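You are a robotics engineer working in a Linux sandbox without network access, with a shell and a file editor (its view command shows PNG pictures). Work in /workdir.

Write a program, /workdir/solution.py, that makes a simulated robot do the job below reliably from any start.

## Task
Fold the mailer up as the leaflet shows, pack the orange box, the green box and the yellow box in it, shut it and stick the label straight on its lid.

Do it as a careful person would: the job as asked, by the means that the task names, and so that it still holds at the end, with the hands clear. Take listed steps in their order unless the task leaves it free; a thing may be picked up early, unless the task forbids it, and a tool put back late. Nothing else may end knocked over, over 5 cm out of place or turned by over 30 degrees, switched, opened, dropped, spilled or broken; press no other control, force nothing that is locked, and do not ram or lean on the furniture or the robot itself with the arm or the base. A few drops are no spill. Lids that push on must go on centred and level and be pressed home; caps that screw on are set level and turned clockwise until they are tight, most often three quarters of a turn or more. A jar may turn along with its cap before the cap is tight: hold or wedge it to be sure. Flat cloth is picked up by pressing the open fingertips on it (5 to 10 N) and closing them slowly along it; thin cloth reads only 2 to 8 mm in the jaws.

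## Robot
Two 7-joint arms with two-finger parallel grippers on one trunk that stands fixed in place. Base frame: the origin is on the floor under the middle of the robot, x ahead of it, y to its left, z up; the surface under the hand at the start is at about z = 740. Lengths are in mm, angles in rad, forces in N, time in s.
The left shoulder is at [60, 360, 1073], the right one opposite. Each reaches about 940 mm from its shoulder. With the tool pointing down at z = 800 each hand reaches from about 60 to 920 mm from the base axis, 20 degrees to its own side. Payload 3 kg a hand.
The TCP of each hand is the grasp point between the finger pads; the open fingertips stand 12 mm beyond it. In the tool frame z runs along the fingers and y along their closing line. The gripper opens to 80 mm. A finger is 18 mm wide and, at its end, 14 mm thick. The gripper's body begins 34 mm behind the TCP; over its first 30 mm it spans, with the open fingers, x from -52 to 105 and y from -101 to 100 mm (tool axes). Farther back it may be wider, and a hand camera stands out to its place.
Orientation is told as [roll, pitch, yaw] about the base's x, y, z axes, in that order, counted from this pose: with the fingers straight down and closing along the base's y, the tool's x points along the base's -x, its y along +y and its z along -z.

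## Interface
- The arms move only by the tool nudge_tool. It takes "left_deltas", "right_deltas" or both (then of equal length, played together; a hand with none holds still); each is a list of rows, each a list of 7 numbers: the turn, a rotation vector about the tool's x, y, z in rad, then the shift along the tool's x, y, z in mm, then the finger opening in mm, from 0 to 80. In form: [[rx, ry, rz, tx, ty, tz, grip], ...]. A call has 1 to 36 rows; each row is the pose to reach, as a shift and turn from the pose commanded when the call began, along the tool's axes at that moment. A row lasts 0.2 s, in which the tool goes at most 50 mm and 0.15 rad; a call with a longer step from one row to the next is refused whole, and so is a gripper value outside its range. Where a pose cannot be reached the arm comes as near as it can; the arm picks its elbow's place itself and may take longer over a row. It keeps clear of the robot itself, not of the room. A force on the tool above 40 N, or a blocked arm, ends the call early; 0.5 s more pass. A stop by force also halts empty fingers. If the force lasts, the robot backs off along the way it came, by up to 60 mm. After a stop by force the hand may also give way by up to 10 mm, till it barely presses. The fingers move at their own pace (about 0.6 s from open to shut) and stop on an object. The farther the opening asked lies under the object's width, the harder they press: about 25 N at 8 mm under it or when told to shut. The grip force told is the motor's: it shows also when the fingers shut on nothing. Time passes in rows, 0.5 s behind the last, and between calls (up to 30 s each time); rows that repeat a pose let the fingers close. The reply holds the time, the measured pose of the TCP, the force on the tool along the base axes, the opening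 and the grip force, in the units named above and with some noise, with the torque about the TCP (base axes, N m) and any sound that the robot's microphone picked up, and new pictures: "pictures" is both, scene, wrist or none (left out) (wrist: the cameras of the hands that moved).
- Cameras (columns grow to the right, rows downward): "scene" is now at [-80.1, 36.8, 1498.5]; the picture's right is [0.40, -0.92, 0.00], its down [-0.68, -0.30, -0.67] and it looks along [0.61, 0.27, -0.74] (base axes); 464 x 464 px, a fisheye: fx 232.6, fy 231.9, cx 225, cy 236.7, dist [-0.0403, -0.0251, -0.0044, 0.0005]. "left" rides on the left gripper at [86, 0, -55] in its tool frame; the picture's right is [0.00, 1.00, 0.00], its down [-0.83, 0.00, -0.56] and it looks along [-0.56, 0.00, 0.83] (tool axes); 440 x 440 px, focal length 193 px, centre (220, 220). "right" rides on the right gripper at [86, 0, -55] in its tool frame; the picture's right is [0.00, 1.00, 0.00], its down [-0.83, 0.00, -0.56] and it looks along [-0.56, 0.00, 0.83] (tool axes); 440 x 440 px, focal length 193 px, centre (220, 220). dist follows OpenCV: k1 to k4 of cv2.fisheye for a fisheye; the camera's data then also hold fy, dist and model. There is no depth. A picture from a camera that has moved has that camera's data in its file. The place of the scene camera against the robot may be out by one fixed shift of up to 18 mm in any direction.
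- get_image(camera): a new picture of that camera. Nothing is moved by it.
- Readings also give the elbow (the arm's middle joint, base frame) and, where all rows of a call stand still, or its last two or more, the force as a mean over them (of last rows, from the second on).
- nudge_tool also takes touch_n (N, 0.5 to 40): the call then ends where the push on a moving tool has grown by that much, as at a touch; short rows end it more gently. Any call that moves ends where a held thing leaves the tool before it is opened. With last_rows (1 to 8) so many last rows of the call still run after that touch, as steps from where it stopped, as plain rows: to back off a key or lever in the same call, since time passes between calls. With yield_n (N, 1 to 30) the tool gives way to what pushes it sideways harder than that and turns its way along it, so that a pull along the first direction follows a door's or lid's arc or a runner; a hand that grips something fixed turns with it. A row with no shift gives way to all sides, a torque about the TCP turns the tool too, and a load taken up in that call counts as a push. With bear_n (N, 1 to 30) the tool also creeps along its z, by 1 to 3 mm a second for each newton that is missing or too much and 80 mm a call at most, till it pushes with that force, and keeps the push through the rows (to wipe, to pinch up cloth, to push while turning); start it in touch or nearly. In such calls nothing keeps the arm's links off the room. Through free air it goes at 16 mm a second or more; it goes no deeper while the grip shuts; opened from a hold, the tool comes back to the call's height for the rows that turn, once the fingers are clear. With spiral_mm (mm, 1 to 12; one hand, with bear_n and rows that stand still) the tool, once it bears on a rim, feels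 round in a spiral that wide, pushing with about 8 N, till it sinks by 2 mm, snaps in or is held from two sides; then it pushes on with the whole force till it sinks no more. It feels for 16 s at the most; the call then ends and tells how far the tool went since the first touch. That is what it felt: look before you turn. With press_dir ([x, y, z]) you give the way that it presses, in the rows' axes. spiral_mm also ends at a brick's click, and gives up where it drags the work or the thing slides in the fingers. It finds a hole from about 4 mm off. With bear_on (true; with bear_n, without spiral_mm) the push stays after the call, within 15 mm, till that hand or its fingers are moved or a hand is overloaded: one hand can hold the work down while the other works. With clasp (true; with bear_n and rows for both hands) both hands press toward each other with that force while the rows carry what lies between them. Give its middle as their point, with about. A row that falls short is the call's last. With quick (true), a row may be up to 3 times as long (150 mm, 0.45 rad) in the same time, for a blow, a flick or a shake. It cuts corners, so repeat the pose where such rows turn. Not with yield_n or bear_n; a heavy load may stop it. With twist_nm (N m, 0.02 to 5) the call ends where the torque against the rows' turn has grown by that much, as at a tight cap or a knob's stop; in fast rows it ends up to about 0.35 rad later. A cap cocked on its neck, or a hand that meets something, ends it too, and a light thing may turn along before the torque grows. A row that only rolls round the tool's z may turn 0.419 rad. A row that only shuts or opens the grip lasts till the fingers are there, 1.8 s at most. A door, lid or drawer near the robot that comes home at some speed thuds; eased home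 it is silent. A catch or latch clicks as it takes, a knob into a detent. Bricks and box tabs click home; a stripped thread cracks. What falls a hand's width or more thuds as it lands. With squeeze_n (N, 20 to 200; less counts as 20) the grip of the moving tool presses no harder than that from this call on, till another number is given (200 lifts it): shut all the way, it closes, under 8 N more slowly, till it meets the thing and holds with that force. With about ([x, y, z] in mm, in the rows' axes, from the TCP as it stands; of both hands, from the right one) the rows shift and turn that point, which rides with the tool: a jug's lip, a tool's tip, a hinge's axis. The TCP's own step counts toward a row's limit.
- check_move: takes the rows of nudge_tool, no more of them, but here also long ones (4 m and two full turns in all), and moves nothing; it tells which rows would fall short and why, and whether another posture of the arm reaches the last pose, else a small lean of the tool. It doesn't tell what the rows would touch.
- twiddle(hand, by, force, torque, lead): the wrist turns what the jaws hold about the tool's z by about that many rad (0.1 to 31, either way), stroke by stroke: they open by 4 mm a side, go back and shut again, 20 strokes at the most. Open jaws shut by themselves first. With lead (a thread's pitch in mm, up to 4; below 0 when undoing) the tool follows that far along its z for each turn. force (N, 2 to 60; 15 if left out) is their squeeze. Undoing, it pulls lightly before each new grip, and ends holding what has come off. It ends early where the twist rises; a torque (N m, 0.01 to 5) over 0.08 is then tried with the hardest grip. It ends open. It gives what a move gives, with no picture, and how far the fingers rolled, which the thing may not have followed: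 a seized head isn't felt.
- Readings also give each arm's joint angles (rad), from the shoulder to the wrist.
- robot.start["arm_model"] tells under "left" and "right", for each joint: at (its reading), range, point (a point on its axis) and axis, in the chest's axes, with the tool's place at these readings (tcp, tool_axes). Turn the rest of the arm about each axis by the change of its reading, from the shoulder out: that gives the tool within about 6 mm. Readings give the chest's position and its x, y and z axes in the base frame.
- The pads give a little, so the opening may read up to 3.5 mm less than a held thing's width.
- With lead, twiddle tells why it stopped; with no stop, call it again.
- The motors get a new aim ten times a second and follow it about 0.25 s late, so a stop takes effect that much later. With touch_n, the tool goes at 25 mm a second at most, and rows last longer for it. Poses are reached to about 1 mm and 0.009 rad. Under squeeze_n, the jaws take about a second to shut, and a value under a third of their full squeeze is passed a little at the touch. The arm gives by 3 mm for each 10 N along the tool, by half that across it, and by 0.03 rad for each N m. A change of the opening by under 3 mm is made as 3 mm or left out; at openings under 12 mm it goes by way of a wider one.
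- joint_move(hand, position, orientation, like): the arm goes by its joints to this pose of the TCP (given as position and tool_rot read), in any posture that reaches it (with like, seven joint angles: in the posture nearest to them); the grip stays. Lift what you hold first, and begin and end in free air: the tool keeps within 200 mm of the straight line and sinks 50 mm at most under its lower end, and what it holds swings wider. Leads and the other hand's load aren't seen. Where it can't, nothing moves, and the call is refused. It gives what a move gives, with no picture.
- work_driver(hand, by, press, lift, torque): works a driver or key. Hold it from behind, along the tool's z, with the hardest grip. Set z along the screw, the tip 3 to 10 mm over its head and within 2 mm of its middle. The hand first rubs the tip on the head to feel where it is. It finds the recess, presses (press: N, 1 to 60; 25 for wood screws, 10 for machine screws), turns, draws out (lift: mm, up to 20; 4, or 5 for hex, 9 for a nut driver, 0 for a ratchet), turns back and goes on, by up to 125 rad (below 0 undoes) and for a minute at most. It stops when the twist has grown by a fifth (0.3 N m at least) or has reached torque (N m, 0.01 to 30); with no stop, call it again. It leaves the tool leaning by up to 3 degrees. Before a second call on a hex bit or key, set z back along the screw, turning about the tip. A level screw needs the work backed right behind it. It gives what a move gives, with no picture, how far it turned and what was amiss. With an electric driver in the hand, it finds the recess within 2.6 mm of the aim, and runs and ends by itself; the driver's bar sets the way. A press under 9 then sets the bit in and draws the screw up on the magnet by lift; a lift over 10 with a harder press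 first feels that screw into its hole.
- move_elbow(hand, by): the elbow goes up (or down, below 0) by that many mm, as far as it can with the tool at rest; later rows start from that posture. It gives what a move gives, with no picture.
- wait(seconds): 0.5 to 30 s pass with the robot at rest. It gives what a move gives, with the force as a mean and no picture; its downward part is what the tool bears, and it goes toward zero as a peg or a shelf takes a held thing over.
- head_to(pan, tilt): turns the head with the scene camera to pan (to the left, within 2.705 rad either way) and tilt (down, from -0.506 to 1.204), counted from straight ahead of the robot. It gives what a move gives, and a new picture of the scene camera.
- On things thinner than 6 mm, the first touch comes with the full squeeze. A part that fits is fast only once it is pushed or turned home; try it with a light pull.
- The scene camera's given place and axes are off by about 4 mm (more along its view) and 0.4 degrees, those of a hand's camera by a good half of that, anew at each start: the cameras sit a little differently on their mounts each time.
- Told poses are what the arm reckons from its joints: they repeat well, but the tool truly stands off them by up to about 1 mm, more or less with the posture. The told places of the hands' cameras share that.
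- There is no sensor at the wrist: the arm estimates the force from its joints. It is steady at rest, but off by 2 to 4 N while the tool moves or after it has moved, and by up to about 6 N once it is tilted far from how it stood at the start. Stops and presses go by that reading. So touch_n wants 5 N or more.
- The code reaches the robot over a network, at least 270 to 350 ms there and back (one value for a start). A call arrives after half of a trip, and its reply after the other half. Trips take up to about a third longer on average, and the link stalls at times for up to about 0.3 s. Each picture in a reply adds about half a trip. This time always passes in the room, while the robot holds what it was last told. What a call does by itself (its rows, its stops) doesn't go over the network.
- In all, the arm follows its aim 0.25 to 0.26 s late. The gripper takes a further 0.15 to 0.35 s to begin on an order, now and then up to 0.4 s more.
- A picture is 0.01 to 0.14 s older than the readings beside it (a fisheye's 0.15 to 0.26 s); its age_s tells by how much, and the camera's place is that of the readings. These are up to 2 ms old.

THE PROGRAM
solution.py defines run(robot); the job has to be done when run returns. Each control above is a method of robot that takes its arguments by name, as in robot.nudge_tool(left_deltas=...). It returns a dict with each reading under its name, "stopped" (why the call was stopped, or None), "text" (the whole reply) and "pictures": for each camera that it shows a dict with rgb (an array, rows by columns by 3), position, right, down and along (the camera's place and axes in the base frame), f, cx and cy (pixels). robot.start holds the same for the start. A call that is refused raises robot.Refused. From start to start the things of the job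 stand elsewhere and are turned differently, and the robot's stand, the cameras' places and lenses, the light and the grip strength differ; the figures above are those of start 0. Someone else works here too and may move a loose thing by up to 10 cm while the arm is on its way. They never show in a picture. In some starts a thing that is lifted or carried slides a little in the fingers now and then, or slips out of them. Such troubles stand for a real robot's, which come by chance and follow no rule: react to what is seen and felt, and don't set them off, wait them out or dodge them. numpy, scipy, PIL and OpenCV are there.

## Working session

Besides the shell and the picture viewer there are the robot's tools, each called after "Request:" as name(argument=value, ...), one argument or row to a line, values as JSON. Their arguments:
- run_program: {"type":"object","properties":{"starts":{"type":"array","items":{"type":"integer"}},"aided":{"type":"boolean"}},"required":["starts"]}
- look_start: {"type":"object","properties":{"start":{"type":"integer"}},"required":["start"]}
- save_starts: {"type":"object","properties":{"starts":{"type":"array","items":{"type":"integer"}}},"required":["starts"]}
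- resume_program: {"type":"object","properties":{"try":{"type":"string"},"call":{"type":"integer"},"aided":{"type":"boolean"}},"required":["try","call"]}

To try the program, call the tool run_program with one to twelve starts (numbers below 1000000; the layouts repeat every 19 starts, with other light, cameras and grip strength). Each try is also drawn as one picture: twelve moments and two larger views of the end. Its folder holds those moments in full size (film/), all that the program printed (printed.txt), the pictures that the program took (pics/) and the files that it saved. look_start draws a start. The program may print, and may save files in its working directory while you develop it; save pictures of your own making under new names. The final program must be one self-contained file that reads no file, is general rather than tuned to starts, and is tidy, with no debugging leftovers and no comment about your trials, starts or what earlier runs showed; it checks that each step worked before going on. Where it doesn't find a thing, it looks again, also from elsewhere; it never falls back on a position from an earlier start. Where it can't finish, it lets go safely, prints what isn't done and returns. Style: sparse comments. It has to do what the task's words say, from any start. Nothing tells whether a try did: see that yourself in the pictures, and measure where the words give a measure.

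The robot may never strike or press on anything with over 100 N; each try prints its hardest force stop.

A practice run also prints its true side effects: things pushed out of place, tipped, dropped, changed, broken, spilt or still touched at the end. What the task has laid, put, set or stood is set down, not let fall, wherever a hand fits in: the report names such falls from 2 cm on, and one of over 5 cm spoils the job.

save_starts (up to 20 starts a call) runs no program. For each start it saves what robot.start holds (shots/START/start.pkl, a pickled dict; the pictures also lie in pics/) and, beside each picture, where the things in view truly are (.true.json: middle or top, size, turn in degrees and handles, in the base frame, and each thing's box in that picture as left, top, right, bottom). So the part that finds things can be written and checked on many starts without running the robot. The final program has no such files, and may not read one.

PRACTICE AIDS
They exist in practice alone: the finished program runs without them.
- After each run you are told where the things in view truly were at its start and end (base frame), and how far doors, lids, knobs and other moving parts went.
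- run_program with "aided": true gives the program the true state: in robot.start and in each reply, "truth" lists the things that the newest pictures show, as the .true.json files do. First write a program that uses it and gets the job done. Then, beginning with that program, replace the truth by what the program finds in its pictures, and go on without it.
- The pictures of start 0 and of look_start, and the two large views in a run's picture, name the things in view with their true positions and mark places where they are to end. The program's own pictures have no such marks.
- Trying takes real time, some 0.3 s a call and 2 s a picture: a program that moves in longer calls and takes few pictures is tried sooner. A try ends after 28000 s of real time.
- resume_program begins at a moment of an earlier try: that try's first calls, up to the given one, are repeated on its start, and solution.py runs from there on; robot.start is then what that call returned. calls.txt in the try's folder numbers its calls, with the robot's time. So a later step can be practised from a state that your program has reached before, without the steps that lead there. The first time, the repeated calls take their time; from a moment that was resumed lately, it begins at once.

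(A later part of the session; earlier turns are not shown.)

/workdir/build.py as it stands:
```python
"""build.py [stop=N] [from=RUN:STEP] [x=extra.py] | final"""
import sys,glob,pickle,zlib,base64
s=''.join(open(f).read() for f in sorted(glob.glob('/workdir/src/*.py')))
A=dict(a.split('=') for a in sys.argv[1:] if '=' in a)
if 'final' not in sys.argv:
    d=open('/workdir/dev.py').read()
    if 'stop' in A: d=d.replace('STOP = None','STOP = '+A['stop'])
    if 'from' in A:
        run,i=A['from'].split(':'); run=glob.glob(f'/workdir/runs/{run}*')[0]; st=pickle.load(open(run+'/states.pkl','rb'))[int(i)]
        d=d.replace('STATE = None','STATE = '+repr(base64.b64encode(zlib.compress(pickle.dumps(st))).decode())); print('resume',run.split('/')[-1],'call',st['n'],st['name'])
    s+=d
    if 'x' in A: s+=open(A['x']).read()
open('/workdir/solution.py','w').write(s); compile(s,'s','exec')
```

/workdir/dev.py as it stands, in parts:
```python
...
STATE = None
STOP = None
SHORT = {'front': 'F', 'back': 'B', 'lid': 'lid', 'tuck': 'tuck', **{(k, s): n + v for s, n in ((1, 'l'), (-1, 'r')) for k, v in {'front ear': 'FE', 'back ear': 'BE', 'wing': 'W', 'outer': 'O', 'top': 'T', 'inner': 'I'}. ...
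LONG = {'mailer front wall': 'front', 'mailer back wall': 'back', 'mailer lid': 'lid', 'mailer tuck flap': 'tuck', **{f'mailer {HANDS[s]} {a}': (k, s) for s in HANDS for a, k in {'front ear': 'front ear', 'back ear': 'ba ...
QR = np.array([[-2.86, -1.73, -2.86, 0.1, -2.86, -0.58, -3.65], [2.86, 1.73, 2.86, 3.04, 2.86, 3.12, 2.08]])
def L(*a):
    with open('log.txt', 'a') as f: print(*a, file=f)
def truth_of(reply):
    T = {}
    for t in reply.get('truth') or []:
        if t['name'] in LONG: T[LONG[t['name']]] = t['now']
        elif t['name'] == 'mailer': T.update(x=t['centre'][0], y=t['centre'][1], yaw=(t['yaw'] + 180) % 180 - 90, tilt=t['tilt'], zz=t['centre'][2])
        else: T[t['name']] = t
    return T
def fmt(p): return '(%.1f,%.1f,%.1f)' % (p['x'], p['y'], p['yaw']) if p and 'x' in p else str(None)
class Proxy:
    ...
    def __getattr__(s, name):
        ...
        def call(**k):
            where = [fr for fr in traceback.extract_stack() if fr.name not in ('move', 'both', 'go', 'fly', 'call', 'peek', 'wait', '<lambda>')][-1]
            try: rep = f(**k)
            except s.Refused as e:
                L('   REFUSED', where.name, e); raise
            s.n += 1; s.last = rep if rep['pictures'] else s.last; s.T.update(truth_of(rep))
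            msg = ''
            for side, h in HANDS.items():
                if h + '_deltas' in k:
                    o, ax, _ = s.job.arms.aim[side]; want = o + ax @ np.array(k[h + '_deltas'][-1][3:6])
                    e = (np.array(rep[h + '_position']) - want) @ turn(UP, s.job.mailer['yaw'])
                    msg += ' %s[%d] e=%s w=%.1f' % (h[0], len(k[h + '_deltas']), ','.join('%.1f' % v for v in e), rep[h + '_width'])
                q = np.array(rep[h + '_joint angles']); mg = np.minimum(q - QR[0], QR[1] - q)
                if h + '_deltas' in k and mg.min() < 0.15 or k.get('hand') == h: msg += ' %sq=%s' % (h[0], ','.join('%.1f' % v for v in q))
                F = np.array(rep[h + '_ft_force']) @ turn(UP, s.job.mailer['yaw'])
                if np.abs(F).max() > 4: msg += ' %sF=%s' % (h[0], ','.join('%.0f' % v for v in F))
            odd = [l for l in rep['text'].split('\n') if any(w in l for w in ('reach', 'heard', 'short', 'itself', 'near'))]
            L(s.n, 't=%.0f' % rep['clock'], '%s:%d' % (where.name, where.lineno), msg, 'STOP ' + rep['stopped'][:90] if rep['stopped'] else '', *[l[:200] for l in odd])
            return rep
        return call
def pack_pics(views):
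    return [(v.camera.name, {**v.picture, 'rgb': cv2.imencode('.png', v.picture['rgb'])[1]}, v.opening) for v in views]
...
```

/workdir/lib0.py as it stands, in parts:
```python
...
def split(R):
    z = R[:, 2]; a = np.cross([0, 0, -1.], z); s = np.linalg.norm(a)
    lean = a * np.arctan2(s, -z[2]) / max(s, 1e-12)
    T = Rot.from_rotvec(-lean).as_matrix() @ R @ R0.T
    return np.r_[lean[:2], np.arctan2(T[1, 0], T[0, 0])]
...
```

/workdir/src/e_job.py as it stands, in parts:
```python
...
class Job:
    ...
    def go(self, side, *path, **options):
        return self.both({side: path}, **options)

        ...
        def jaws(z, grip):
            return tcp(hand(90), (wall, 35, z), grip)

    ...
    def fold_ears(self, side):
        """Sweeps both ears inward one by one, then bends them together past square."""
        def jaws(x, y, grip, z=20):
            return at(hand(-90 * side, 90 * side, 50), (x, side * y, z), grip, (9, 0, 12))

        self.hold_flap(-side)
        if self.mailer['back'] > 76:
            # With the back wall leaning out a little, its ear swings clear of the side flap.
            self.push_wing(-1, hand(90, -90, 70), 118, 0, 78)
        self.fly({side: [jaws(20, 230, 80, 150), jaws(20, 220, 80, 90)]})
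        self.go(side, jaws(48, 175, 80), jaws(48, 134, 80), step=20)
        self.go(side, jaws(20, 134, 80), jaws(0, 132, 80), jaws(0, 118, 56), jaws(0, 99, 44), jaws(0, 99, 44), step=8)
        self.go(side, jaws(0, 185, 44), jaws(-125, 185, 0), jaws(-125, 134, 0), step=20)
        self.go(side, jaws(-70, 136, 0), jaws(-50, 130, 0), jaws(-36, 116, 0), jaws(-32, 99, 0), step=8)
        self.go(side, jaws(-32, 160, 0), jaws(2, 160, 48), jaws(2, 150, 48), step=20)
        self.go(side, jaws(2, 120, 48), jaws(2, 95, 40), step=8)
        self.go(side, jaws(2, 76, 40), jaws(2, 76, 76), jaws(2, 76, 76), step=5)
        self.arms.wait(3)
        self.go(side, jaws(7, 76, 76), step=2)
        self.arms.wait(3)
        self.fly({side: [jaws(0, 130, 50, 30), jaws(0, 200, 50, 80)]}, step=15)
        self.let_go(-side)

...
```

```bash
cd /workdir; for r in 043 044 045; do echo "## $r"; head -70 runs/${r}*/log.txt | cut -c1-220; done; sed -n '175,400p' exp.py | grep -n "def run" -A40
```

```text
## 043
t=133 l(0,186,17) e(0.2,-0.0,9.4) F(-3,-1,25) w80 r(48,-149,21) e(0.3,-0.3,0.3) F(3,1,-2) w79  
     B=61.2 M=([502.0, 66.0, 742.0], -90.0, 0) lBE=-6.9 lFE=-26.1 rBE=-5.8 rFE=-26.1 rW=32.1
t=135 l(0,186,17) e(0.2,-0.0,9.4) F(-3,-0,25) w80 r(21,-149,21) e(0.8,-0.2,0.5) F(4,2,-1) w80  
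     B=79.0 M=([502.0, 66.0, 742.0], -90.0, 0) lBE=-6.9 lFE=-26.1 rBE=10.5 rFE=-26.1 rW=32.1
t=136 l(0,186,17) e(0.2,-0.0,9.4) F(-3,-0,25) w80 r(0,-147,21) e(0.3,-0.4,0.6) F(6,1,-1) w80  
     M=([502.0, 66.0, 742.0], -90.0, 0) lBE=-6.9 lFE=-26.1 rBE=34.8 rFE=-26.1 rW=32.1
t=138 l(0,186,17) e(0.2,-0.0,9.4) F(-3,-0,25) w80 r(0,-133,21) e(0.4,-0.3,0.5) F(4,-0,-1) w56  
     B=87.2 M=([502.0, 66.0, 742.0], -90.0, 0) lBE=-6.9 lFE=-26.1 rBE=58.9 rFE=-26.1 rW=32.1
t=140 l(1,187,17) e(0.6,1.0,9.3) F(-2,0,24) w80 r(-0,-114,21) e(-0.2,-0.5,0.5) F(3,-1,0) w44  
     B=85.4 F=82.9 M=([503.0, 67.0, 742.0], -90.0, 0) lBE=-6.9 lFE=-26.1 rBE=86.1 rFE=-38.8 rW=32.1
t=144 l(1,187,17) e(0.6,1.0,9.3) F(-1,0,24) w80 r(-125,-150,21) e(0.0,-0.5,-0.0) F(3,1,-1) w0  
     F=81.3 M=([503.0, 67.0, 742.0], -90.0, 0) lBE=-6.9 lFE=-26.1 rBE=42.7 rFE=-26.7
t=149 l(1,187,17) e(0.7,1.0,9.3) F(-2,1,25) w80 r(-32,-115,21) e(0.5,-1.2,0.6) F(4,-1,-1) w0  
     B=78.7 F=87.3 M=([503.0, 67.0, 742.0], -90.0, 0) lBE=-6.9 lFE=-26.1 rBE=51.2 rFE=84.3 rW=32.1
t=151 l(1,187,17) e(0.7,1.0,9.3) F(-2,0,26) w80 r(2,-166,21) e(0.2,-0.9,0.1) F(4,0,-0) w48  
     M=([503.0, 67.0, 742.0], -90.0, 0) lBE=-6.9 lFE=-26.1 rBE=42.7 rFE=42.0 rW=32.1
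t=154 l(1,187,17) e(0.7,1.0,9.3) F(-1,0,25) w80 r(2,-111,21) e(-0.2,-0.8,0.4) F(3,-2,0) w41  
     B=78.6 F=86.9 M=([503.0, 67.0, 742.0], -90.0, 0) lBE=-6.9 lFE=-26.1 rBE=91.0 rFE=91.1 rW=32.1
t=157 l(1,187,17) e(0.7,1.0,9.3) F(-1,1,25) w80 r(2,-91,22) e(-0.3,-0.4,0.9) F(4,1,1) w75  
     B=66.7 F=75.4 M=([503.0, 67.0, 742.0], -90.0, 0) lBE=-6.9 lFE=-26.1 rBE=139.3 rFE=149.8 rW=32.1
t=162 l(1,186,17) e(0.7,0.9,9.3) F(-1,1,25) w80 r(7,-92,21) e(0.2,-0.8,0.5) F(2,0,-0) w75  
     B=59.2 F=76.7 M=([503.0, 67.0, 742.0], -90.0, 0) lBE=-6.9 lFE=-26.0 rBE=144.4 rFE=139.8 rW=32.1
t=169 l(1,186,17) e(0.8,0.9,9.3) F(-1,2,25) w80 r(1,-215,81) e(0.6,-0.3,0.5) F(3,1,-1) w50  
     M=([503.0, 67.0, 742.0], -90.0, 0) lBE=-6.9 lFE=-26.0 rBE=84.9 rFE=86.7 rW=32.1
t=171 l(-1,270,151) e(-0.9,-0.3,0.6) F(3,1,-0) w80 r(1,-215,81) e(0.7,0.1,0.1) F(3,1,-1) w50  
t=178 l(-1,289,171) e(-1.1,-0.9,1.1) F(3,-0,-1) w80 r(1,-270,160) e(0.8,0.1,-0.3) F(2,0,-1) w50  
frame [503.  67. 740.] 0.4
     M=([503.0, 67.0, 742.0], -90.0, 0) rBE=84.9 rFE=86.7 rW=32.1
t=185 l(-1,288,171) e(-1.1,-0.9,1.2) F(3,-0,-0) w80 r(1,-250,150) e(0.6,-0.0,0.0) F(1,1,-1) w80  
t=187 l(-0,289,171) e(-0.6,-0.4,0.7) F(3,-1,-0) w80 r(0,-186,21) e(0.4,-0.2,-0.3) F(1,-0,-0) w80  
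t=189 l(-1,289,171) e(-1.1,-0.6,1.0) F(3,-1,-0) w80 r(1,-186,17) e(0.9,-0.4,10.0) F(-7,-1,27) w80  
t=194 l(47,149,21) e(-1.0,0.5,0.2) F(1,-2,-1) w80 r(1,-186,17) e(1.0,-0.4,10.0) F(-7,-1,27) w80  
     M=([503.0, 67.0, 742.0], -90.0, 0) lBE=-5.5 rBE=84.9 rFE=86.7
t=196 l(20,149,21) e(-0.1,-0.0,-0.1) F(5,-1,-2) w80 r(1,-186,17) e(1.0,-0.4,10.0) F(-7,-1,27) w80  
     M=([503.0, 67.0, 742.0], -90.0, 0) lBE=10.0 lFE=-25.8 rBE=84.9 rFE=86.7
t=197 l(-1,148,21) e(-0.5,0.9,0.1) F(4,0,-3) w80 r(1,-186,17) e(1.3,-0.3,10.0) F(-6,0,27) w80  
     M=([503.0, 67.0, 742.0], -89.0, 0) lBE=31.8 lFE=-25.6 rBE=84.9 rFE=86.7
t=199 l(-1,134,21) e(-1.1,0.9,-0.0) F(3,2,-2) w56 r(1,-186,17) e(1.3,-0.3,10.0) F(-6,-0,27) w80  
     M=([503.0, 67.0, 742.0], -89.0, 0) lBE=56.8 lFE=-25.6 rBE=84.9 rFE=86.7
t=201 l(-0,115,21) e(-0.4,0.7,0.1) F(5,3,-1) w44 r(1,-186,17) e(1.4,-0.3,10.0) F(-6,-0,26) w80  
     B=86.2 M=([503.0, 67.0, 742.0], -89.0, 0) lBE=85.5 lFE=-30.3 rBE=84.9 rFE=86.7
t=205 l(-126,149,20) e(-0.8,-0.0,-0.4) F(2,-1,0) w0 r(1,-186,17) e(1.5,-0.2,10.0) F(-5,0,26) w80  
     M=([503.0, 67.0, 742.0], -89.0, 0) lFE=-27.6 rBE=84.9 rFE=86.6 rW=32.1
t=209 l(-32,115,21) e(-0.4,0.5,0.1) F(4,2,1) w0 r(2,-186,17) e(2.1,-0.5,10.0) F(-5,0,26) w80  
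     F=86.8 M=([505.0, 67.0, 741.0], -90.0, 0) lBE=51.7 lFE=85.3 rBE=84.9 rFE=86.6
t=212 l(1,166,21) e(-1.0,0.7,-0.0) F(3,0,-3) w48 r(2,-186,17) e(2.1,-0.5,10.0) F(-4,0,26) w80  
     M=([505.0, 67.0, 742.0], -90.0, 0) lBE=42.2 lFE=42.1 rBE=84.9 rFE=86.6
t=215 l(1,111,21) e(-0.7,0.7,0.3) F(3,2,-2) w40 r(2,-186,17) e(2.2,-0.5,10.0) F(-4,0,26) w80  
     F=87.4 M=([505.0, 67.0, 742.0], -90.0, 0) lBE=90.8 lFE=90.8 rBE=84.9 rFE=86.6
t=218 l(1,91,21) e(-1.0,0.3,0.1) F(4,-1,2) w76 r(2,-186,17) e(2.2,-0.5,10.0) F(-4,0,26) w80  
     B=66.2 F=74.5 M=([505.0, 67.0, 741.0], -90.0, 0) lBE=140.9 lFE=147.5 rBE=84.9 rFE=86.6
t=223 l(7,92,20) e(-0.5,0.7,-0.3) F(1,-0,-0) w76 r(2,-186,17) e(2.3,-0.5,10.0) F(-4,0,26) w80  
     B=58.7 F=76.0 M=([505.0, 67.0, 741.0], -90.0, 0) lBE=147.0 lFE=138.6 rBE=84.9 rFE=86.6
t=230 l(-0,215,81) e(-0.5,0.4,0.1) F(2,-1,-2) w50 r(2,-186,17) e(2.4,-0.5,10.0) F(-4,-0,26) w80  
     M=([505.0, 67.0, 742.0], -90.0, 0) lBE=86.6 lFE=85.1 rBE=84.9 rFE=86.6
t=237 l(-96,211,96) e(-0.9,0.5,0.2) F(4,-1,-1) w0 r(3,-186,17) e(2.5,-0.5,10.0) F(-4,-0,26) w80  
t=245 l(119,186,141) e(-0.8,-0.5,0.5) F(4,-3,-3) w0 r(2,-188,17) e(2.4,-2.8,10.0) F(-4,-7,25) w80  
t=247 l(119,240,142) e(-0.8,-0.4,0.6) F(4,-2,-1) w0 r(2,-188,17) e(2.4,-2.7,10.0) F(-4,-7,25) w80  
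    up B=84.8 F=90.8 M=([506.0, 64.0, 742.0], -90.0, 0) lBE=86.6 lW=-3.5 rBE=84.9 rFE=86.6 rW=32.1
frame [505.8  64.  740. ] 0.0
     B=84.8 F=90.8 M=([506.0, 64.0, 742.0], -90.0, 0) lBE=86.6 lW=-3.5 rBE=84.9 rFE=86.6 rW=32.1
t=256 l(-1,265,20) e(-1.0,-0.1,0.1) F(2,0,-1) w0 r(1,-185,17) e(2.7,-2.5,10.0) F(-4,-7,26) w80  
t=259 l(-1,257,12) e(-1.2,7.0,0.1) F(2,18,-1) w0 r(1,-186,17) e(2.9,-3.2,10.0) F(-2,-8,24) w80  
t=264 l(-1,226,69) e(-0.7,1.5,0.7) F(0,4,0) w0 r(1,-186,17) e(3.0,-3.5,10.0) F(-2,-8,24) w80  
     B=84.7 F=90.8 M=([506.0, 63.0, 742.0], -90.0, 0) lBE=86.5 lFE=85.0 lI=39.7 lO=3.1 lW=-3.5 rBE=84.8 rFE=86.6 rW=32.1
t=269 l(-6,164,93) e(-0.7,0.5,0.3) F(2,2,-1) w0 r(2,-186,17) e(3.2,-3.0,10.0) F(-0,-6,24) w80  
     M=([508.0, 64.0, 742.0], -90.0, 0) lBE=86.5 lFE=85.0 lI=63.2 lO=34.9 lT=15.2 lW=-3.5 rBE=84.8 rFE=86.6 rW=32.1
t=272 l(-6,143,75) e(-0.6,1.3,1.1) F(3,2,2) w70 r(2,-185,17) e(3.4,-2.6,9.8) F(-0,-5,24) w80  
     F=88.5 M=([507.0, 64.0, 741.0], -90.0, 0) lBE=86.5 lFE=87.1 lI=68.4 lO=63.4 lT=14.7 lW=-3.5 rBE=84.8 rFE=86.6 rW=32.1
t=276 l(-6,88,81) e(-0.7,0.1,0.7) F(1,2,1) w43 r(2,-185,17) e(3.4,-2.6,9.8) F(-0,-5,24) w80  
## 044
t=301 l(-5,95,45) e(0.3,0.4,3.2) F(-1,3,7) w15 r(77,-83,99) e(-0.2,0.3,0.0) F(6,1,-0) w0  
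     B=85.7 F=88.5 M=([500.0, 66.0, 743.0], -94.0, 1) lBE=90.0 lFE=90.0 lI=123.5 lO=90.3 lT=49.6 lW=-3.6 rBE=84.8 rW=39.1
t=303 l(-4,95,45) e(0.7,0.2,5.8) F(-3,5,15) w15 r(77,-83,99) e(-0.3,0.3,0.1) F(6,1,-1) w0  
     B=85.9 F=88.5 M=([500.0, 66.0, 743.0], -94.0, 1) lBE=90.0 lFE=90.0 lI=122.0 lO=90.3 lT=51.2 lW=-3.6 rBE=84.8 rW=39.1
t=305 l(-4,95,44) e(0.9,-0.4,8.4) F(-5,5,23) w16 r(77,-83,99) e(-0.5,0.4,0.3) F(6,2,-0) w0  
     B=86.2 F=88.5 M=([501.0, 66.0, 743.0], -94.0, 1) lBE=89.9 lFE=89.9 lI=114.4 lO=90.3 lT=58.6 lW=-3.6 rBE=84.8 rW=39.1
t=307 l(-4,95,44) e(1.2,0.2,8.0) F(-2,6,22) w10 r(77,-83,99) e(-0.2,0.3,0.2) F(6,1,0) w0  
     B=87.8 F=88.5 M=([503.0, 63.0, 743.0], -93.0, 1) lBE=89.9 lFE=89.9 lI=114.2 lO=90.3 lT=65.7 lW=-3.6 rBE=84.7 rW=39.8
t=309 l(-4,95,44) e(1.3,0.1,11.0) F(-6,7,30) w10 r(77,-83,99) e(-0.4,0.3,0.2) F(6,1,-0) w0  
     B=88.2 F=88.5 M=([503.0, 63.0, 743.0], -93.0, 1) lBE=89.9 lFE=89.9 lI=114.2 lO=90.3 lT=65.7 lW=-3.6 rBE=84.7 rW=40.0
t=311 l(-4,95,44) e(1.5,-2.7,10.6) F(-6,1,28) w10 r(77,-83,98) e(-0.2,-0.1,-0.3) F(7,1,-3) w0  
     B=88.4 F=88.5 M=([503.0, 63.0, 743.0], -93.0, 1) lBE=90.0 lFE=90.0 lI=109.9 lO=90.3 lT=70.1 lW=-3.6 rBE=84.7 rW=40.5
t=314 l(-3,95,43) e(1.9,2.1,10.2) F(-2,9,27) w10 r(77,-83,99) e(-0.3,0.5,0.4) F(7,2,1) w0  
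     B=89.4 F=88.5 M=([504.0, 62.0, 744.0], -93.0, 1) lBE=89.6 lFE=89.6 lI=111.1 lO=90.0 lT=68.9 lW=-3.6 rBE=84.7 rW=40.1
t=315 l(-3,94,43) e(2.0,-0.9,10.2) F(-2,3,24) w10 r(77,-83,99) e(-0.3,0.1,-0.1) F(7,0,-2) w0  
     B=89.8 F=88.5 M=([505.0, 62.0, 743.0], -92.0, 1) lBE=89.9 lFE=89.9 lI=108.4 lO=90.3 lT=71.7 lW=-3.6 rBE=84.7 rW=40.4
## 045
t=284 l(-5,96,48) e(0.2,0.9,-0.4) F(0,-4,1) w9 r(2,-184,17) e(6.1,-0.7,9.8) F(0,-3,24) w80  
     B=85.1 F=88.5 M=([508.0, 65.0, 742.0], -90.0, 0) lBE=90.0 lFE=90.0 lI=123.3 lO=90.4 lT=55.8 rBE=84.8 rFE=86.5
t=287 l(-4,96,45) e(1.0,1.1,9.8) F(-7,-1,29) w9 r(2,-184,17) e(6.1,-0.7,9.9) F(2,-3,23) w80  
     B=85.1 F=88.5 M=([508.0, 65.0, 742.0], -90.0, 0) lBE=90.0 lFE=90.0 lI=119.6 lO=90.3 lT=60.1 rBE=84.8 rFE=86.5
t=289 l(-4,96,44) e(1.2,-2.0,9.4) F(-5,-6,25) w10 r(2,-184,17) e(6.1,-0.7,9.9) F(2,-3,23) w80  
     B=85.1 F=88.5 M=([508.0, 65.0, 741.0], -90.0, 0) lBE=89.9 lFE=89.9 lI=117.0 lO=90.3 lT=62.8 rBE=84.8 rFE=86.5
t=291 l(-4,97,44) e(1.4,3.8,8.9) F(-6,4,25) w9 r(2,-184,17) e(6.1,-0.6,9.9) F(2,-3,24) w80  
     B=85.1 F=88.5 M=([508.0, 65.0, 744.0], -90.0, 1) lBE=89.9 lFE=89.9 lI=117.8 lO=90.3 lT=61.9 rBE=84.8 rFE=86.5 rI=2.3 rO=-5.2
t=294 l(-4,96,44) e(1.4,-2.1,8.7) F(-1,-7,21) w10 r(2,-184,17) e(6.2,-0.6,9.9) F(1,-2,24) w80  
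     B=85.1 F=88.5 M=([508.0, 65.0, 741.0], -90.0, 0) lBE=89.9 lFE=89.9 lI=112.2 lO=90.3 lT=67.7 rBE=84.8 rFE=86.5
t=296 l(-3,97,44) e(1.6,3.8,8.7) F(-0,4,24) w9 r(2,-184,17) e(6.2,-0.4,9.9) F(2,-3,24) w80  
     B=85.1 F=88.5 M=([508.0, 65.0, 744.0], -90.0, 2) lBE=89.7 lFE=89.7 lI=113.2 lO=90.1 lT=66.7 rBE=84.8 rFE=86.5 rI=2.4 rO=-5.5
t=298 l(-3,96,43) e(1.6,-2.0,8.2) F(-1,-8,21) w10 r(2,-184,17) e(6.2,-0.5,9.9) F(2,-3,24) w80  
     B=85.1 F=88.5 M=([508.0, 65.0, 741.0], -90.0, 0) lBE=89.9 lFE=89.9 lI=107.3 lO=90.3 lT=72.8 rBE=84.8 rFE=86.5
t=300 l(-3,97,43) e(1.7,3.7,8.1) F(-3,5,24) w9 r(2,-184,17) e(6.2,-0.4,9.9) F(2,-3,24) w80  
     B=85.1 F=88.5 M=([508.0, 65.0, 744.0], -90.0, 1) lBE=89.6 lFE=89.6 lI=107.9 lO=89.9 lT=72.3 rBE=84.8 rFE=86.5 rI=2.0 rO=-4.5
t=303 l(-3,96,43) e(1.9,-1.8,7.7) F(-2,-7,18) w10 r(2,-184,17) e(6.2,-0.4,9.9) F(2,-2,23) w80  
     B=85.1 F=88.5 M=([508.0, 65.0, 741.0], -90.0, 0) lBE=90.0 lFE=90.0 lI=101.9 lO=90.3 lT=78.3 rBE=84.8 rFE=86.5
t=305 l(-3,97,42) e(1.9,4.0,7.4) F(-3,5,22) w9 r(2,-184,17) e(6.2,-0.3,9.9) F(2,-3,23) w80  
     B=85.0 F=88.5 M=([508.0, 65.0, 744.0], -90.0, 1) lBE=89.5 lFE=89.6 lI=102.6 lO=89.8 lT=77.6 rBE=84.8 rFE=86.5 rI=1.9 rO=-4.4
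t=306 l(-3,96,42) e(1.8,1.2,7.5) F(-2,0,20) w9 r(2,-184,17) e(6.2,-0.4,9.9) F(2,-2,23) w80  
     B=85.0 F=88.5 M=([508.0, 65.0, 741.0], -90.0, 0) lBE=89.8 lFE=89.8 lI=102.2 lO=90.2 lT=78.1 rBE=84.8 rFE=86.5
97:def run(robot):
98-    b = Bot(robot); RH = hand(90, 90, 20)
99-    setup(b, (501.5, 66.3), 0, dict(F=84, lFE=-26, rFE=-26, B=72, rW=32, lBE=-7, rBE=-7), ['left'], left=(low(RH, 80, 0, 190, -7), RH, 80), right=((0, -231, 145), hand(90, -90, 70), 0))
100-    ears(b, -1); unhold(b, 1)
101-    b.go(right=[P(b, (0, -270, 160), hand(90, -90, 30))], left=[P(b, (0, 290, 170), hand(-90, 90, 30))]); retruth(b)
102-    hold(b, -1); ears(b, 1); upright(b); retruth(b); walls(b); walls2(b)
103-    park(b)
```

```bash
cd /workdir; python3 - <<'E'
import re
d=open('dev.py').read()
d=d.replace("STOP = None\n","STOP = None\nDENSE = ()\n")
d=d.replace("            try: rep = f(**k)\n","            dense = name == 'nudge_tool' and 'pictures' not in k and any(fr.name in DENSE for fr in traceback.extract_stack())\n            if dense: k['pictures'] = 'both'\n            try: rep = f(**k)\n")
d=d.replace("*[l[:200] for l in odd])\n","*[l[:200] for l in odd])\n            if dense:\n                T = truth_of(rep); L('        T', fmt(T), 'tilt', T.get('tilt'), *['%s=%.0f' % (n, T[k]) for k, n in SHORT.items() if abs(T.get(k, 0)) > 2.5])\n")
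open('dev.py','w').write(d)
b=open('build.py').read()
b=b.replace("    if 'from' in A:","    if 'dense' in A: d=d.replace('DENSE = ()','DENSE = '+repr(A['dense'].split(',')))\n    if 'from' in A:")
open('build.py','w').write(b)
E
python3 build.py from=061_start0:6 stop=7 dense=fold_ears; for s in 9 17 2; do grep -E "^==|SEEN" runs/061_start$s/log.txt | sed -n '/^== 4/,$p' | cut -c1-200 | head -12; done
```

```text
resume 061_start0 call 78 fold in the left ears
== 4 raise the back wall call 34
   SEEN (499.5,2.4,-0.1) true (500.0,3.0,0.0) tilt 0 ov=0.95 F=89/? B=81/? lFE=-22/-22 lBE=-3/-1 rFE=-22/? rW=32/35 cpu 0.9
== 5 fold in the right ears call 51
   SEEN (445.2,1.4,-0.0) true (446.0,1.0,0.0) tilt 0 ov=0.95 F=91/? B=76/? lFE=-22/-22 lBE=-3/-1 rFE=-22/-22 rW=33/35 cpu 0.4
   SEEN (445.8,2.0,0.2) true (447.0,2.0,0.0) tilt 0 ov=0.96 F=78/? B=57/? lFE=-22/-22 lBE=-3/-1 rFE=88/83 rBE=89/87 rW=35/35 cpu 0.6
== 6 fold in the left ears call 72
   SEEN (414.6,-38.9,0.1) true (415.0,-40.0,0.0) tilt 0 ov=0.96 F=91/? B=62/? lFE=-22/-22 rFE=88/83 rBE=89/87 rW=34/34 cpu 0.3
   SEEN (419.4,-40.0,-1.1) true (420.0,-40.0,-1.0) tilt 0 ov=0.96 F=75/? B=33/? lFE=93/90 lBE=72/55 rFE=88/83 rBE=89/87 rW=34/34 cpu 1.2
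   SEEN (420.1,-41.1,-1.3) true (422.0,-41.0,-1.0) tilt 13 ov=0.94 F=82/? lFE=85/90 lBE=57/55 rFE=88/83 rBE=88/87 rW=33/? cpu 2.8
   SEEN (422.3,-40.4,-1.9) true (423.0,-41.0,-2.0) tilt 5 ov=0.96 F=78/? lFE=84/90 lBE=69/55 rFE=88/83 rBE=89/87 rW=33/? cpu 3.2
== 4 raise the back wall call 34
   SEEN (465.6,80.4,-0.9) true (466.0,80.0,-1.0) tilt 0 ov=0.95 F=91/? B=81/? lFE=-26/-26 rFE=-27/? rW=34/35 cpu 0.8
== 5 fold in the right ears call 51
   SEEN (466.7,79.3,-0.6) true (467.0,80.0,0.0) tilt 0 ov=0.96 F=79/? B=58/? lFE=-27/-26 rFE=90/85 rBE=88/85 rW=32/31 cpu 0.7
== 6 fold in the left ears call 70
   SEEN (404.1,41.1,-0.5) true (404.0,41.0,0.0) tilt 0 ov=0.96 F=91/? B=61/? lFE=-26/-26 rFE=90/85 rBE=88/85 rW=31/31 cpu 0.3
   SEEN (404.4,39.2,-0.6) true (405.0,40.0,0.0) tilt 0 ov=0.96 F=78/? B=59/? lFE=86/84 lBE=85/86 rFE=90/85 rBE=89/85 rW=32/31 cpu 1.2
== 7 stand the walls upright call 91
   SEEN (405.8,39.3,-1.0) true (406.0,40.0,-1.0) tilt 0 ov=0.96 F=93/? B=82/? lFE=86/84 lBE=85/86 rFE=90/85 rBE=89/85 rW=29/31 cpu 1.0
   SEEN (405.9,38.9,-1.0) true (406.0,40.0,-1.0) tilt 0 ov=0.96 F=93/? B=82/? lFE=86/84 lBE=85/86 rFE=90/85 rBE=89/85 rW=29/31 cpu 0.9
   SEEN (406.4,38.6,-1.1) true (407.0,40.0,-1.0) tilt 0 ov=0.96 F=93/? B=82/? lFE=86/84 lBE=85/86 rFE=90/85 rBE=90/85 rW=29/31 cpu 1.1
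== 4 raise the back wall call 34
   SEEN (438.7,-4.4,-0.0) true (439.0,-5.0,0.0) tilt 0 ov=0.96 F=91/? lFE=-20/-20 rFE=-23/-20 rW=28/? cpu 0.3
   SEEN (424.4,4.9,-1.2) true (424.0,3.0,-1.0) tilt 0 ov=0.95 F=91/? B=79/? lFE=-20/-20 rFE=-23/? rW=33/35 cpu 1.2
== 5 fold in the right ears call 56
   SEEN (426.3,4.1,-0.8) true (426.0,4.0,-1.0) tilt 0 ov=0.96 F=77/? B=57/? lFE=-20/-20 rFE=90/84 rBE=90/87 rW=33/32 cpu 0.6
== 6 fold in the left ears call 75
   SEEN (413.7,115.7,-0.0) true (413.0,115.0,0.0) tilt 0 ov=0.96 F=92/? B=61/? lFE=-21/-20 rFE=90/84 rBE=91/86 rW=33/32 cpu 0.3
   SEEN (422.4,114.1,-2.2) true (422.0,113.0,-2.0) tilt 0 ov=0.96 F=74/? B=52/? lFE=96/94 lBE=72/56 rFE=91/84 rBE=91/86 rW=33/32 cpu 1.2
== 7 stand the walls upright call 98
   SEEN (410.5,114.5,-0.3) true (410.0,114.0,0.0) tilt 0 ov=0.96 F=91/? B=56/? lFE=96/94 lBE=71/56 rFE=91/84 rBE=92/86 rW=33/32 cpu 0.6
   SEEN (411.0,115.3,-0.4) true (411.0,115.0,0.0) tilt 0 ov=0.96 F=92/? B=74/? lFE=96/94 lBE=71/56 rFE=91/84 rBE=92/86 rW=31/32 cpu 0.9
   SEEN (411.5,116.4,-0.6) true (411.0,115.0,0.0) tilt 0 ov=0.96 F=92/? B=74/? lFE=96/94 lBE=70/56 lW=3/2 rFE=91/84 rBE=92/86 rW=31/32 cpu 1.0
```

Request:
resume_program(
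  try="061_start0",
  call=78,
  aided=true,
)

```text
start 0: the program ran to its end; ended at 373 s after 21 calls; force stops 0; side effects: none; picture: runs/062_start0/film.png
truly, at the start (base frame, mm): mailer middle [523.0, 65.0, 741.0], turned -95.0 degrees; orange box middle [584.0, -273.0, 756.0], turned -84.0 degrees; mailer inside top [527.0, 64.0, 743.0], turned -95.0 degrees; green box middle [668.0, -269.0, 756.0], turned -91.0 degrees; yellow box middle [752.0, -264.0, 756.0], turned -85.0 degrees; label middle [661.0, 444.0, 815.0], turned -91.0 degrees; mailer left back ear middle [629.0, 179.0, 741.0], turned to 0.0 degrees (shut 90.0, open 0.0); mailer left outer wall middle [534.0, 199.0, 741.0], turned to 0.0 degrees (shut 90.0, open 0.0); mailer left wall top middle [537.0, 239.0, 741.0], turned to 0.0 degrees (shut 90.0, open 0.0); mailer left inner wall middle [540.0, 278.0, 741.0], turned to 0.0 degrees (shut 90.0, open 0.0); mailer left lid wing middle [726.0, 163.0, 741.0], turned to 0.0 degrees (shut 90.0, open 0.0); mailer right inner wall middle [506.0, -149.0, 741.0], turned to 0.0 degrees (shut 90.0, open 0.0); mailer back wall middle [621.0, 57.0, 741.0], turned to -0.0 degrees (shut 90.0, open 0.0); service kit board middle [669.0, -268.0, 744.0], turned -87.0 degrees; mailer left front ear middle [437.0, 195.0, 741.0], turned to -0.0 degrees (shut 90.0, open 0.0); mailer right wall top middle [509.0, -110.0, 741.0], turned to 0.0 degrees (shut 90.0, open 0.0)
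truly, at the end (base frame, mm): mailer middle [479.0, 55.0, 742.0], turned -90.0 degrees; orange box middle [584.0, -273.0, 756.0], turned -84.0 degrees; mailer inside top [483.0, 55.0, 743.0], turned -90.0 degrees; green box middle [668.0, -269.0, 756.0], turned -91.0 degrees; label middle [661.0, 444.0, 815.0], turned -91.0 degrees; mailer right lid wing middle [600.0, -55.0, 861.0], turned to 32.9 degrees (shut 90.0, open 0.0); mailer left lid wing middle [613.0, 169.0, 853.0], turned to 0.1 degrees (shut 90.0, open 0.0); mailer right back ear middle [536.0, -42.0, 786.0], turned to 85.8 degrees (shut 90.0, open 0.0); mailer left back ear middle [536.0, 152.0, 786.0], turned to 85.6 degrees (shut 90.0, open 0.0); mailer right front ear middle [436.0, -42.0, 782.0], turned to 84.4 degrees (shut 90.0, open 0.0); mailer left front ear middle [436.0, 154.0, 782.0], turned to 82.5 degrees (shut 90.0, open 0.0); mailer right inner wall middle [478.0, -159.0, 742.0], turned to 0.8 degrees (shut 90.0, open 0.0); mailer left inner wall middle [479.0, 269.0, 742.0], turned to 0.7 degrees (shut 90.0, open 0.0); mailer right wall top middle [479.0, -120.0, 742.0], turned to -0.9 degrees (shut 90.0, open 0.0); mailer left wall top middle [479.0, 230.0, 742.0], turned to -0.5 degrees (shut 90.0, open 0.0); mailer right outer wall middle [479.0, -80.0, 742.0], turned to 0.1 degrees (shut 90.0, open 0.0)
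truly, parts that move: mailer left back ear turns from 90 (shut) to 0 (open) degrees: 0 at the start, -6.6 to 144.8 on the way, 85.6 at the end; mailer left outer wall turns from 90 (shut) to 0 (open) degrees: 0 at the start, -0.9 to 0.5 on the way, 0.1 at the end; mailer left wall top turns from 90 (shut) to 0 (open) degrees: 0 at the start, -0.9 to 0.2 on the way, -0.5 at the end; mailer left inner wall turns from 90 (shut) to 0 (open) degrees: 0 at the start, 0 to 1.1 on the way, 0.7 at the end; mailer left lid wing turns from 90 (shut) to 0 (open) degrees: 0 at the start, 0 to 0.1 on the way, 0.1 at the end; mailer right inner wall turns from 90 (shut) to 0 (open) degrees: 0 at the start, 0 to 1 on the way, 0.8 at the end; mailer back wall turns from 90 (shut) to 0 (open) degrees: -0 at the start, -0 to 139 on the way, 55 at the end; mailer left front ear turns from 90 (shut) to 0 (open) degrees: -0 at the start, -49.9 to 142.5 on the way, 82.5 at the end
stopped before stand the walls upright
```

```bash
cd /workdir; cut -c1-200 runs/062_start0/log.txt; ls runs/062_start0/pics | head -80 | tr '\n' ' '
```

```text
== 6 fold in the left ears call 78
   ROOM left ears now -35 best (486.4,55.0,0.0) 15
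79 t=300 make_room:798  l[9] e=-1.1,0.3,-0.7 w=36.1 r[9] e=-0.4,0.4,-0.3 w=79.8 
80 t=304 make_room:799  l[8] e=0.6,0.2,0.5 w=2.7 
81 t=307 make_room:800  l[9] e=1.0,0.8,0.9 w=2.7 
82 t=310 make_room:802  l[11] e=-0.1,0.1,0.8 w=29.6 
83 t=313 overview:723  l[7] e=1.0,0.3,-1.1 w=80.2 r[7] e=-0.5,-0.4,0.8 w=79.8 
   SEEN (477.6,56.6,0.3) true (477.0,56.0,0.0) tilt 0 ov=0.96 F=91/? B=61/? lFE=-26/-26 rFE=88/84 rBE=88/86 rW=33/33 cpu 0.5
84 t=316 press:675  r[7] e=-0.8,0.3,-0.4 w=79.8 
        T (477.0,56.0,0.0) tilt 0 F=90 B=62 rFE=84 rBE=86 rW=33
85 t=319 press:676  r[9] e=0.5,-0.1,9.8 w=79.8 rF=-7,-1,27 
        T (477.0,56.0,0.0) tilt 0 F=90 B=62 rFE=84 rBE=86 rW=33
86 t=326 fold_ears:929  l[27] e=-0.6,-1.0,0.5 w=80.2 rF=-7,-1,28 
        T (477.0,56.0,0.0) tilt 0 F=90 lFE=-26 rFE=84 rBE=86 rW=33
87 t=329 fold_ears:930  l[8] e=0.8,0.8,-0.9 w=80.2 rF=-6,-0,27 
        T (477.0,56.0,0.0) tilt 0 F=90 B=62 lFE=-26 rFE=84 rBE=86 rW=33
88 t=332 fold_ears:931  l[13] e=1.1,0.4,-0.6 w=44.1 rF=-4,-2,27 
        T (479.0,55.0,0.0) tilt 0 F=87 B=81 lFE=-40 lBE=84 rFE=84 rBE=86
89 t=337 fold_ears:932  l[15] e=1.2,-0.6,-0.9 w=0.0 rF=-4,-1,26 
        T (479.0,55.0,0.0) tilt 0 F=84 B=80 lFE=-27 lBE=42 rFE=84 rBE=86 rW=33
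90 t=341 fold_ears:933  l[16] e=1.1,1.0,-0.4 w=0.0 rF=-3,-1,26 
        T (479.0,56.0,0.0) tilt 0 F=88 B=75 lFE=84 lBE=49 rFE=84 rBE=86 rW=33
91 t=344 fold_ears:934  l[7] e=0.5,0.7,-0.3 w=47.9 rF=-3,-1,26 
        T (479.0,56.0,0.0) tilt 0 F=88 B=75 lFE=42 lBE=42 rFE=84 rBE=86 rW=33
92 t=347 fold_ears:935  l[8] e=1.0,1.2,-0.5 w=39.9 rF=-3,-2,26 
        T (479.0,55.0,0.0) tilt 0 F=88 B=75 lFE=89 lBE=88 rFE=84 rBE=86
93 t=350 fold_ears:936  l[6] e=1.3,0.3,-0.0 w=75.6 rF=-3,-2,26 
        T (479.0,55.0,0.0) tilt 0 F=76 B=61 lFE=142 lBE=140 rFE=84 rBE=86
94 t=354 fold_ears:937  rF=-3,-2,26 
95 t=356 fold_ears:938  l[3] e=0.1,0.5,-0.6 w=75.6 rF=-3,-2,26 
        T (479.0,55.0,0.0) tilt 0 F=77 B=55 lFE=136 lBE=145 rFE=84 rBE=86
96 t=360 fold_ears:939  rF=-3,-2,26 
97 t=363 fold_ears:940  l[10] e=0.4,0.4,0.1 w=49.8 rF=-3,-2,27 
        T (479.0,55.0,0.0) tilt 0 F=76 lFE=82 lBE=86 rFE=84 rBE=86 rW=33
98 t=365 let_go:688  r[4] e=0.2,-0.4,0.0 w=79.8 
        T (479.0,55.0,0.0) tilt 0 lFE=82 lBE=86 rFE=84 rBE=86 rW=33
99 t=372 overview:723  l[29] e=0.1,-1.6,-1.0 w=79.8 r[29] e=-0.2,0.2,-0.5 w=79.8 
   SEEN (479.4,55.0,0.0) true (479.0,55.0,0.0) tilt 0 ov=0.96 F=78/? B=58/? lFE=88/82 lBE=86/86 rFE=88/84 rBE=88/86 rW=33/33 cpu 1.2
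107_left.json 107_left.png 107_right.json 107_right.png 107_scene.json 107_scene.png 113_left.json 113_left.png 113_right.json 113_right.png 113_scene.json 113_scene.png 114_right.json 114_right.png 114_scene.json 114_scene.png 115_right.json 115_right.png 115_scene.json 115_scene.png 116_left.json 116_left.png 116_scene.json 116_scene.png 117_left.json 117_left.png 117_scene.json 117_scene.png 118_left.json 118_left.png 118_scene.json 118_scene.png 119_left.json 119_left.png 119_scene.json 119_scene.png 120_left.json 120_left.png 120_scene.json 120_scene.png 121_left.json 121_left.png 121_scene.json 121_scene.png 122_left.json 122_left.png 122_scene.json 122_scene.png 123_left.json 123_left.png 123_scene.json 123_scene.png 125_left.json 125_left.png 125_scene.json 125_scene.png 127_left.json 127_left.png 127_scene.json 127_scene.png 128_right.json 128_right.png 128_scene.json 128_scene.png 129_left.json 129_left.png 129_right.json 129_right.png 129_scene.json 129_scene.png 
```

```bash
cd /workdir; for s in 0 9 17 2; do echo start $s; grep -E "^==|SEEN|raise_back:90[89]" runs/061_start$s/log.txt | sed -n '/^== 3/,/^== 5/p' | cut -c1-170; done; sed -n '/^== 4/,/^== 5/p' runs/061_start2/log.txt | cut -c1-150 | head -22; grep -h "B148\|    B B=" -B1 runs/0[2-4]*/log.txt | cut -c1-220 | tail -12
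```

```text
start 0
== 3 raise a wing call 21
   SEEN (504.9,111.2,1.3) true (504.0,112.0,1.0) tilt 0 ov=0.96 F=92/? lFE=-26/-26 rFE=-28/-26 cpu 0.5
   SEEN (506.5,117.8,2.1) true (506.0,118.0,2.0) tilt 0 ov=0.96 F=92/? lFE=-27/-26 rFE=-27/-26 cpu 0.6
   SEEN (506.8,117.3,2.4) true (506.0,118.0,2.0) tilt 0 ov=0.96 F=92/? lFE=-26/-26 rFE=-27/-26 rW=29/? cpu 0.4
== 4 raise the back wall call 42
54 t=206 raise_back:908  lF=-1,0,23 r[36] e=0.0,0.0,0.4 w=0.0 
55 t=208 raise_back:908  lF=-2,1,23 r[2] e=1.8,0.3,2.2 w=0.0 rF=6,3,5 
56 t=216 raise_back:909  lF=-2,0,24 rF=5,3,3 
   SEEN (491.7,125.5,1.5) true (491.0,125.0,1.0) tilt 0 ov=0.95 F=92/? B=80/? lFE=-27/-26 rFE=-28/-26 rW=33/36 cpu 1.0
== 5 fold in the right ears call 59
start 9
== 3 raise a wing call 22
   SEEN (506.6,-5.7,-0.6) true (507.0,-5.0,-1.0) tilt 0 ov=0.95 F=92/? lFE=-22/-22 rFE=-22/-22 cpu 0.5
   SEEN (506.4,-6.4,-0.9) true (507.0,-6.0,-1.0) tilt 0 ov=0.95 F=92/? lFE=-22/-22 rFE=-22/-22 rW=25/? cpu 0.5
== 4 raise the back wall call 34
46 t=172 raise_back:908  lF=-6,3,27 r[36] e=3.0,-4.2,1.3 w=0.0 rF=4,-9,2 
47 t=174 raise_back:908  lF=-6,4,27 r[2] e=3.2,-4.9,1.0 w=0.0 rF=3,-10,3 
48 t=183 raise_back:909  lF=-6,5,28 rF=2,-10,3 
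   SEEN (499.5,2.4,-0.1) true (500.0,3.0,0.0) tilt 0 ov=0.95 F=89/? B=81/? lFE=-22/-22 lBE=-3/-1 rFE=-22/? rW=32/35 cpu 0.9
== 5 fold in the right ears call 51
start 17
== 3 raise a wing call 22
   SEEN (476.9,73.2,-0.3) true (477.0,74.0,0.0) tilt 0 ov=0.96 F=91/? lFE=-26/-26 rFE=-27/-26 cpu 0.4
   SEEN (476.5,70.5,-0.6) true (477.0,71.0,0.0) tilt 0 ov=0.96 F=91/? lFE=-26/-26 rFE=-27/-26 rW=22/? cpu 0.6
== 4 raise the back wall call 34
46 t=175 raise_back:908  lF=-1,2,25 r[36] e=0.7,-0.9,1.1 w=0.0 rF=4,-4,1 
47 t=176 raise_back:908  lF=-1,2,25 r[2] e=1.9,-0.1,3.5 w=0.0 rF=7,-3,5 
48 t=185 raise_back:909  lF=-1,1,25 rF=6,-4,2 
   SEEN (465.6,80.4,-0.9) true (466.0,80.0,-1.0) tilt 0 ov=0.95 F=91/? B=81/? lFE=-26/-26 rFE=-27/? rW=34/35 cpu 0.8
== 5 fold in the right ears call 51
start 2
== 3 raise a wing call 22
   SEEN (517.8,-49.1,-0.1) true (518.0,-50.0,0.0) tilt 0 ov=0.96 F=91/? lFE=-21/-20 rFE=-20/-20 cpu 0.4
   SEEN (516.9,-48.5,-0.2) true (517.0,-49.0,0.0) tilt 0 ov=0.96 F=91/? lFE=-20/-20 rFE=-20/-20 rW=28/? cpu 0.7
== 4 raise the back wall call 34
   SEEN (438.7,-4.4,-0.0) true (439.0,-5.0,0.0) tilt 0 ov=0.96 F=91/? lFE=-20/-20 rFE=-23/-20 rW=28/? cpu 0.3
51 t=180 raise_back:908  lF=-5,3,28 r[36] e=0.0,-0.3,0.5 w=0.0 
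52 t=182 raise_back:908  lF=-5,3,29 r[2] e=1.2,-0.5,2.0 w=0.0 rF=2,1,5 
53 t=190 raise_back:909  lF=-5,2,28 
   SEEN (424.4,4.9,-1.2) true (424.0,3.0,-1.0) tilt 0 ov=0.95 F=91/? B=79/? lFE=-20/-20 rFE=-23/? rW=33/35 cpu 1.2
== 5 fold in the right ears call 56
== 4 raise the back wall call 34
   ROOM back now -22 best (436.2,-5.0,0.0) 12
35 t=122 make_room:798  l[9] e=-1.3,0.0,0.1 w=35.6 r[9] e=-0.3,-0.3,-0.9 w=79.9 
36 t=126 make_room:799  l[9] e=1.1,-0.1,-0.6 w=2.9 
37 t=129 make_room:800  l[12] e=0.7,0.3,-0.6 w=2.9 
38 t=132 make_room:802  l[11] e=0.5,0.8,-0.2 w=29.9 
39 t=135 overview:723  l[7] e=0.2,-0.1,0.2 w=79.6 lF=-4,2,0 r[7] e=0.1,0.1,0.1 w=79.9 
   SEEN (438.7,-4.4,-0.0) true (439.0,-5.0,0.0) tilt 0 ov=0.96 F=91/? lFE=-20/-20 rFE=-23/-20 rW=28/? cpu 0.3
40 t=142 lift_back:880  l[27] e=-0.3,0.2,-0.2 w=79.6 r[27] e=-0.2,-0.1,1.2 w=0.0 
41 t=144 lift_back:881  l[5] e=-0.6,-0.7,0.7 w=79.6 r[5] e=0.3,0.8,1.1 w=0.0 
42 t=146 lift_back:882  l[10] e=-0.4,-0.9,9.2 w=79.6 lF=-8,4,25 r[10] e=-0.2,-0.5,-0.6 w=0.0 
43 t=150 lift_back:883  lF=-9,4,25 r[14] e=0.2,-1.7,0.1 w=0.0 
44 t=156 lift_back:884  lF=-7,3,24 r[27] e=0.1,-0.9,1.1 w=0.0 
45 t=159 lift_back:885  lF=-8,4,25 r[10] e=-0.4,-1.4,-0.4 w=0.0 
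46 t=161 lift_back:887  l[4] e=-0.1,0.0,-1.3 w=79.6 
47 t=165 press:675  l[17] e=0.1,-0.4,0.7 w=79.6 
48 t=168 press:676  l[10] e=-0.0,-0.0,9.7 w=79.9 lF=-8,-2,29 
49 t=170 lift_back:889  lF=-8,-2,29 r[3] e=0.4,1.3,-0.6 w=0.0 
50 t=172 raise_back:907  lF=-8,-2,29 r[3] e=-0.1,0.0,0.7 w=0.0 
51 t=180 raise_back:908  lF=-5,3,28 r[36] e=0.0,-0.3,0.5 w=0.0 
52 t=182 raise_back:908  lF=-5,3,29 r[2] e=1.2,-0.5,2.0 w=0.0 rF=2,1,5 
53 t=190 raise_back:909  lF=-5,2,28 
t=107 l(1,186,17) e(1.3,0.7,9.2) F(-5,-2,30) w80 r(9,-74,70) e(2.9,0.2,3.6) F(9,3,5) w0  
    B B=142.1 M=([502.0, 67.0, 741.0], -90.0, 0) lBE=-12.7 lid=5.4 rBE=-12.7 rFE=-26.1 rW=32.4
--
t=107 l(-0,186,17) e(-0.2,0.1,9.4) F(-3,-1,25) w80 r(6,-75,68) e(3.1,-0.3,5.1) F(9,2,10) w0  
    B B=144.3 M=([501.0, 66.0, 741.0], -90.0, 0) lBE=-18.5 lid=6.1 rBE=-18.9 rFE=-26.1 rW=26.5
--
t=112 l(0,185,17) e(0.0,-0.3,9.3) F(-4,0,27) w80 r(1,-62,55) e(5.1,-4.3,8.2) F(4,-6,19) w0  
    B B=148.8 F=80.2 M=([484.0, 68.0, 741.0], -90.0, 0) lBE=-30.5 rBE=-30.5 rW=26.8
```

```bash
cd /workdir; python3 - <<'E'
s=open('src/e_job.py').read()
old="""        self.go(side, jaws(2, 120, 48), jaws(2, 95, 40), step=8)
        self.go(side, jaws(2, 76, 40), jaws(2, 76, 76), jaws(2, 76, 76), step=5)
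"""
new="""        self.go(side, jaws(2, 120, 48), jaws(3, 108, 44), step=8)
        self.go(side, jaws(3, 95, 48), jaws(3, 86, 57), jaws(3, 81, 65), *[jaws(3, 76, 76)] * 3, step=3)
"""
assert old in s
s=s.replace(old,new)
old="""        self.go(side, jaws(48, 175, 80), jaws(48, 134, 80), step=20)
"""
new="""        self.go(side, jaws(56, 175, 80), jaws(56, 134, 80), step=20)
"""
assert old in s
s=s.replace(old,new)
open('src/e_job.py','w').write(s)
E
python3 build.py from=061_start17:4 stop=7 dense=raise_back,fold_ears
```

```text
resume 061_start17 call 34 raise the back wall
```

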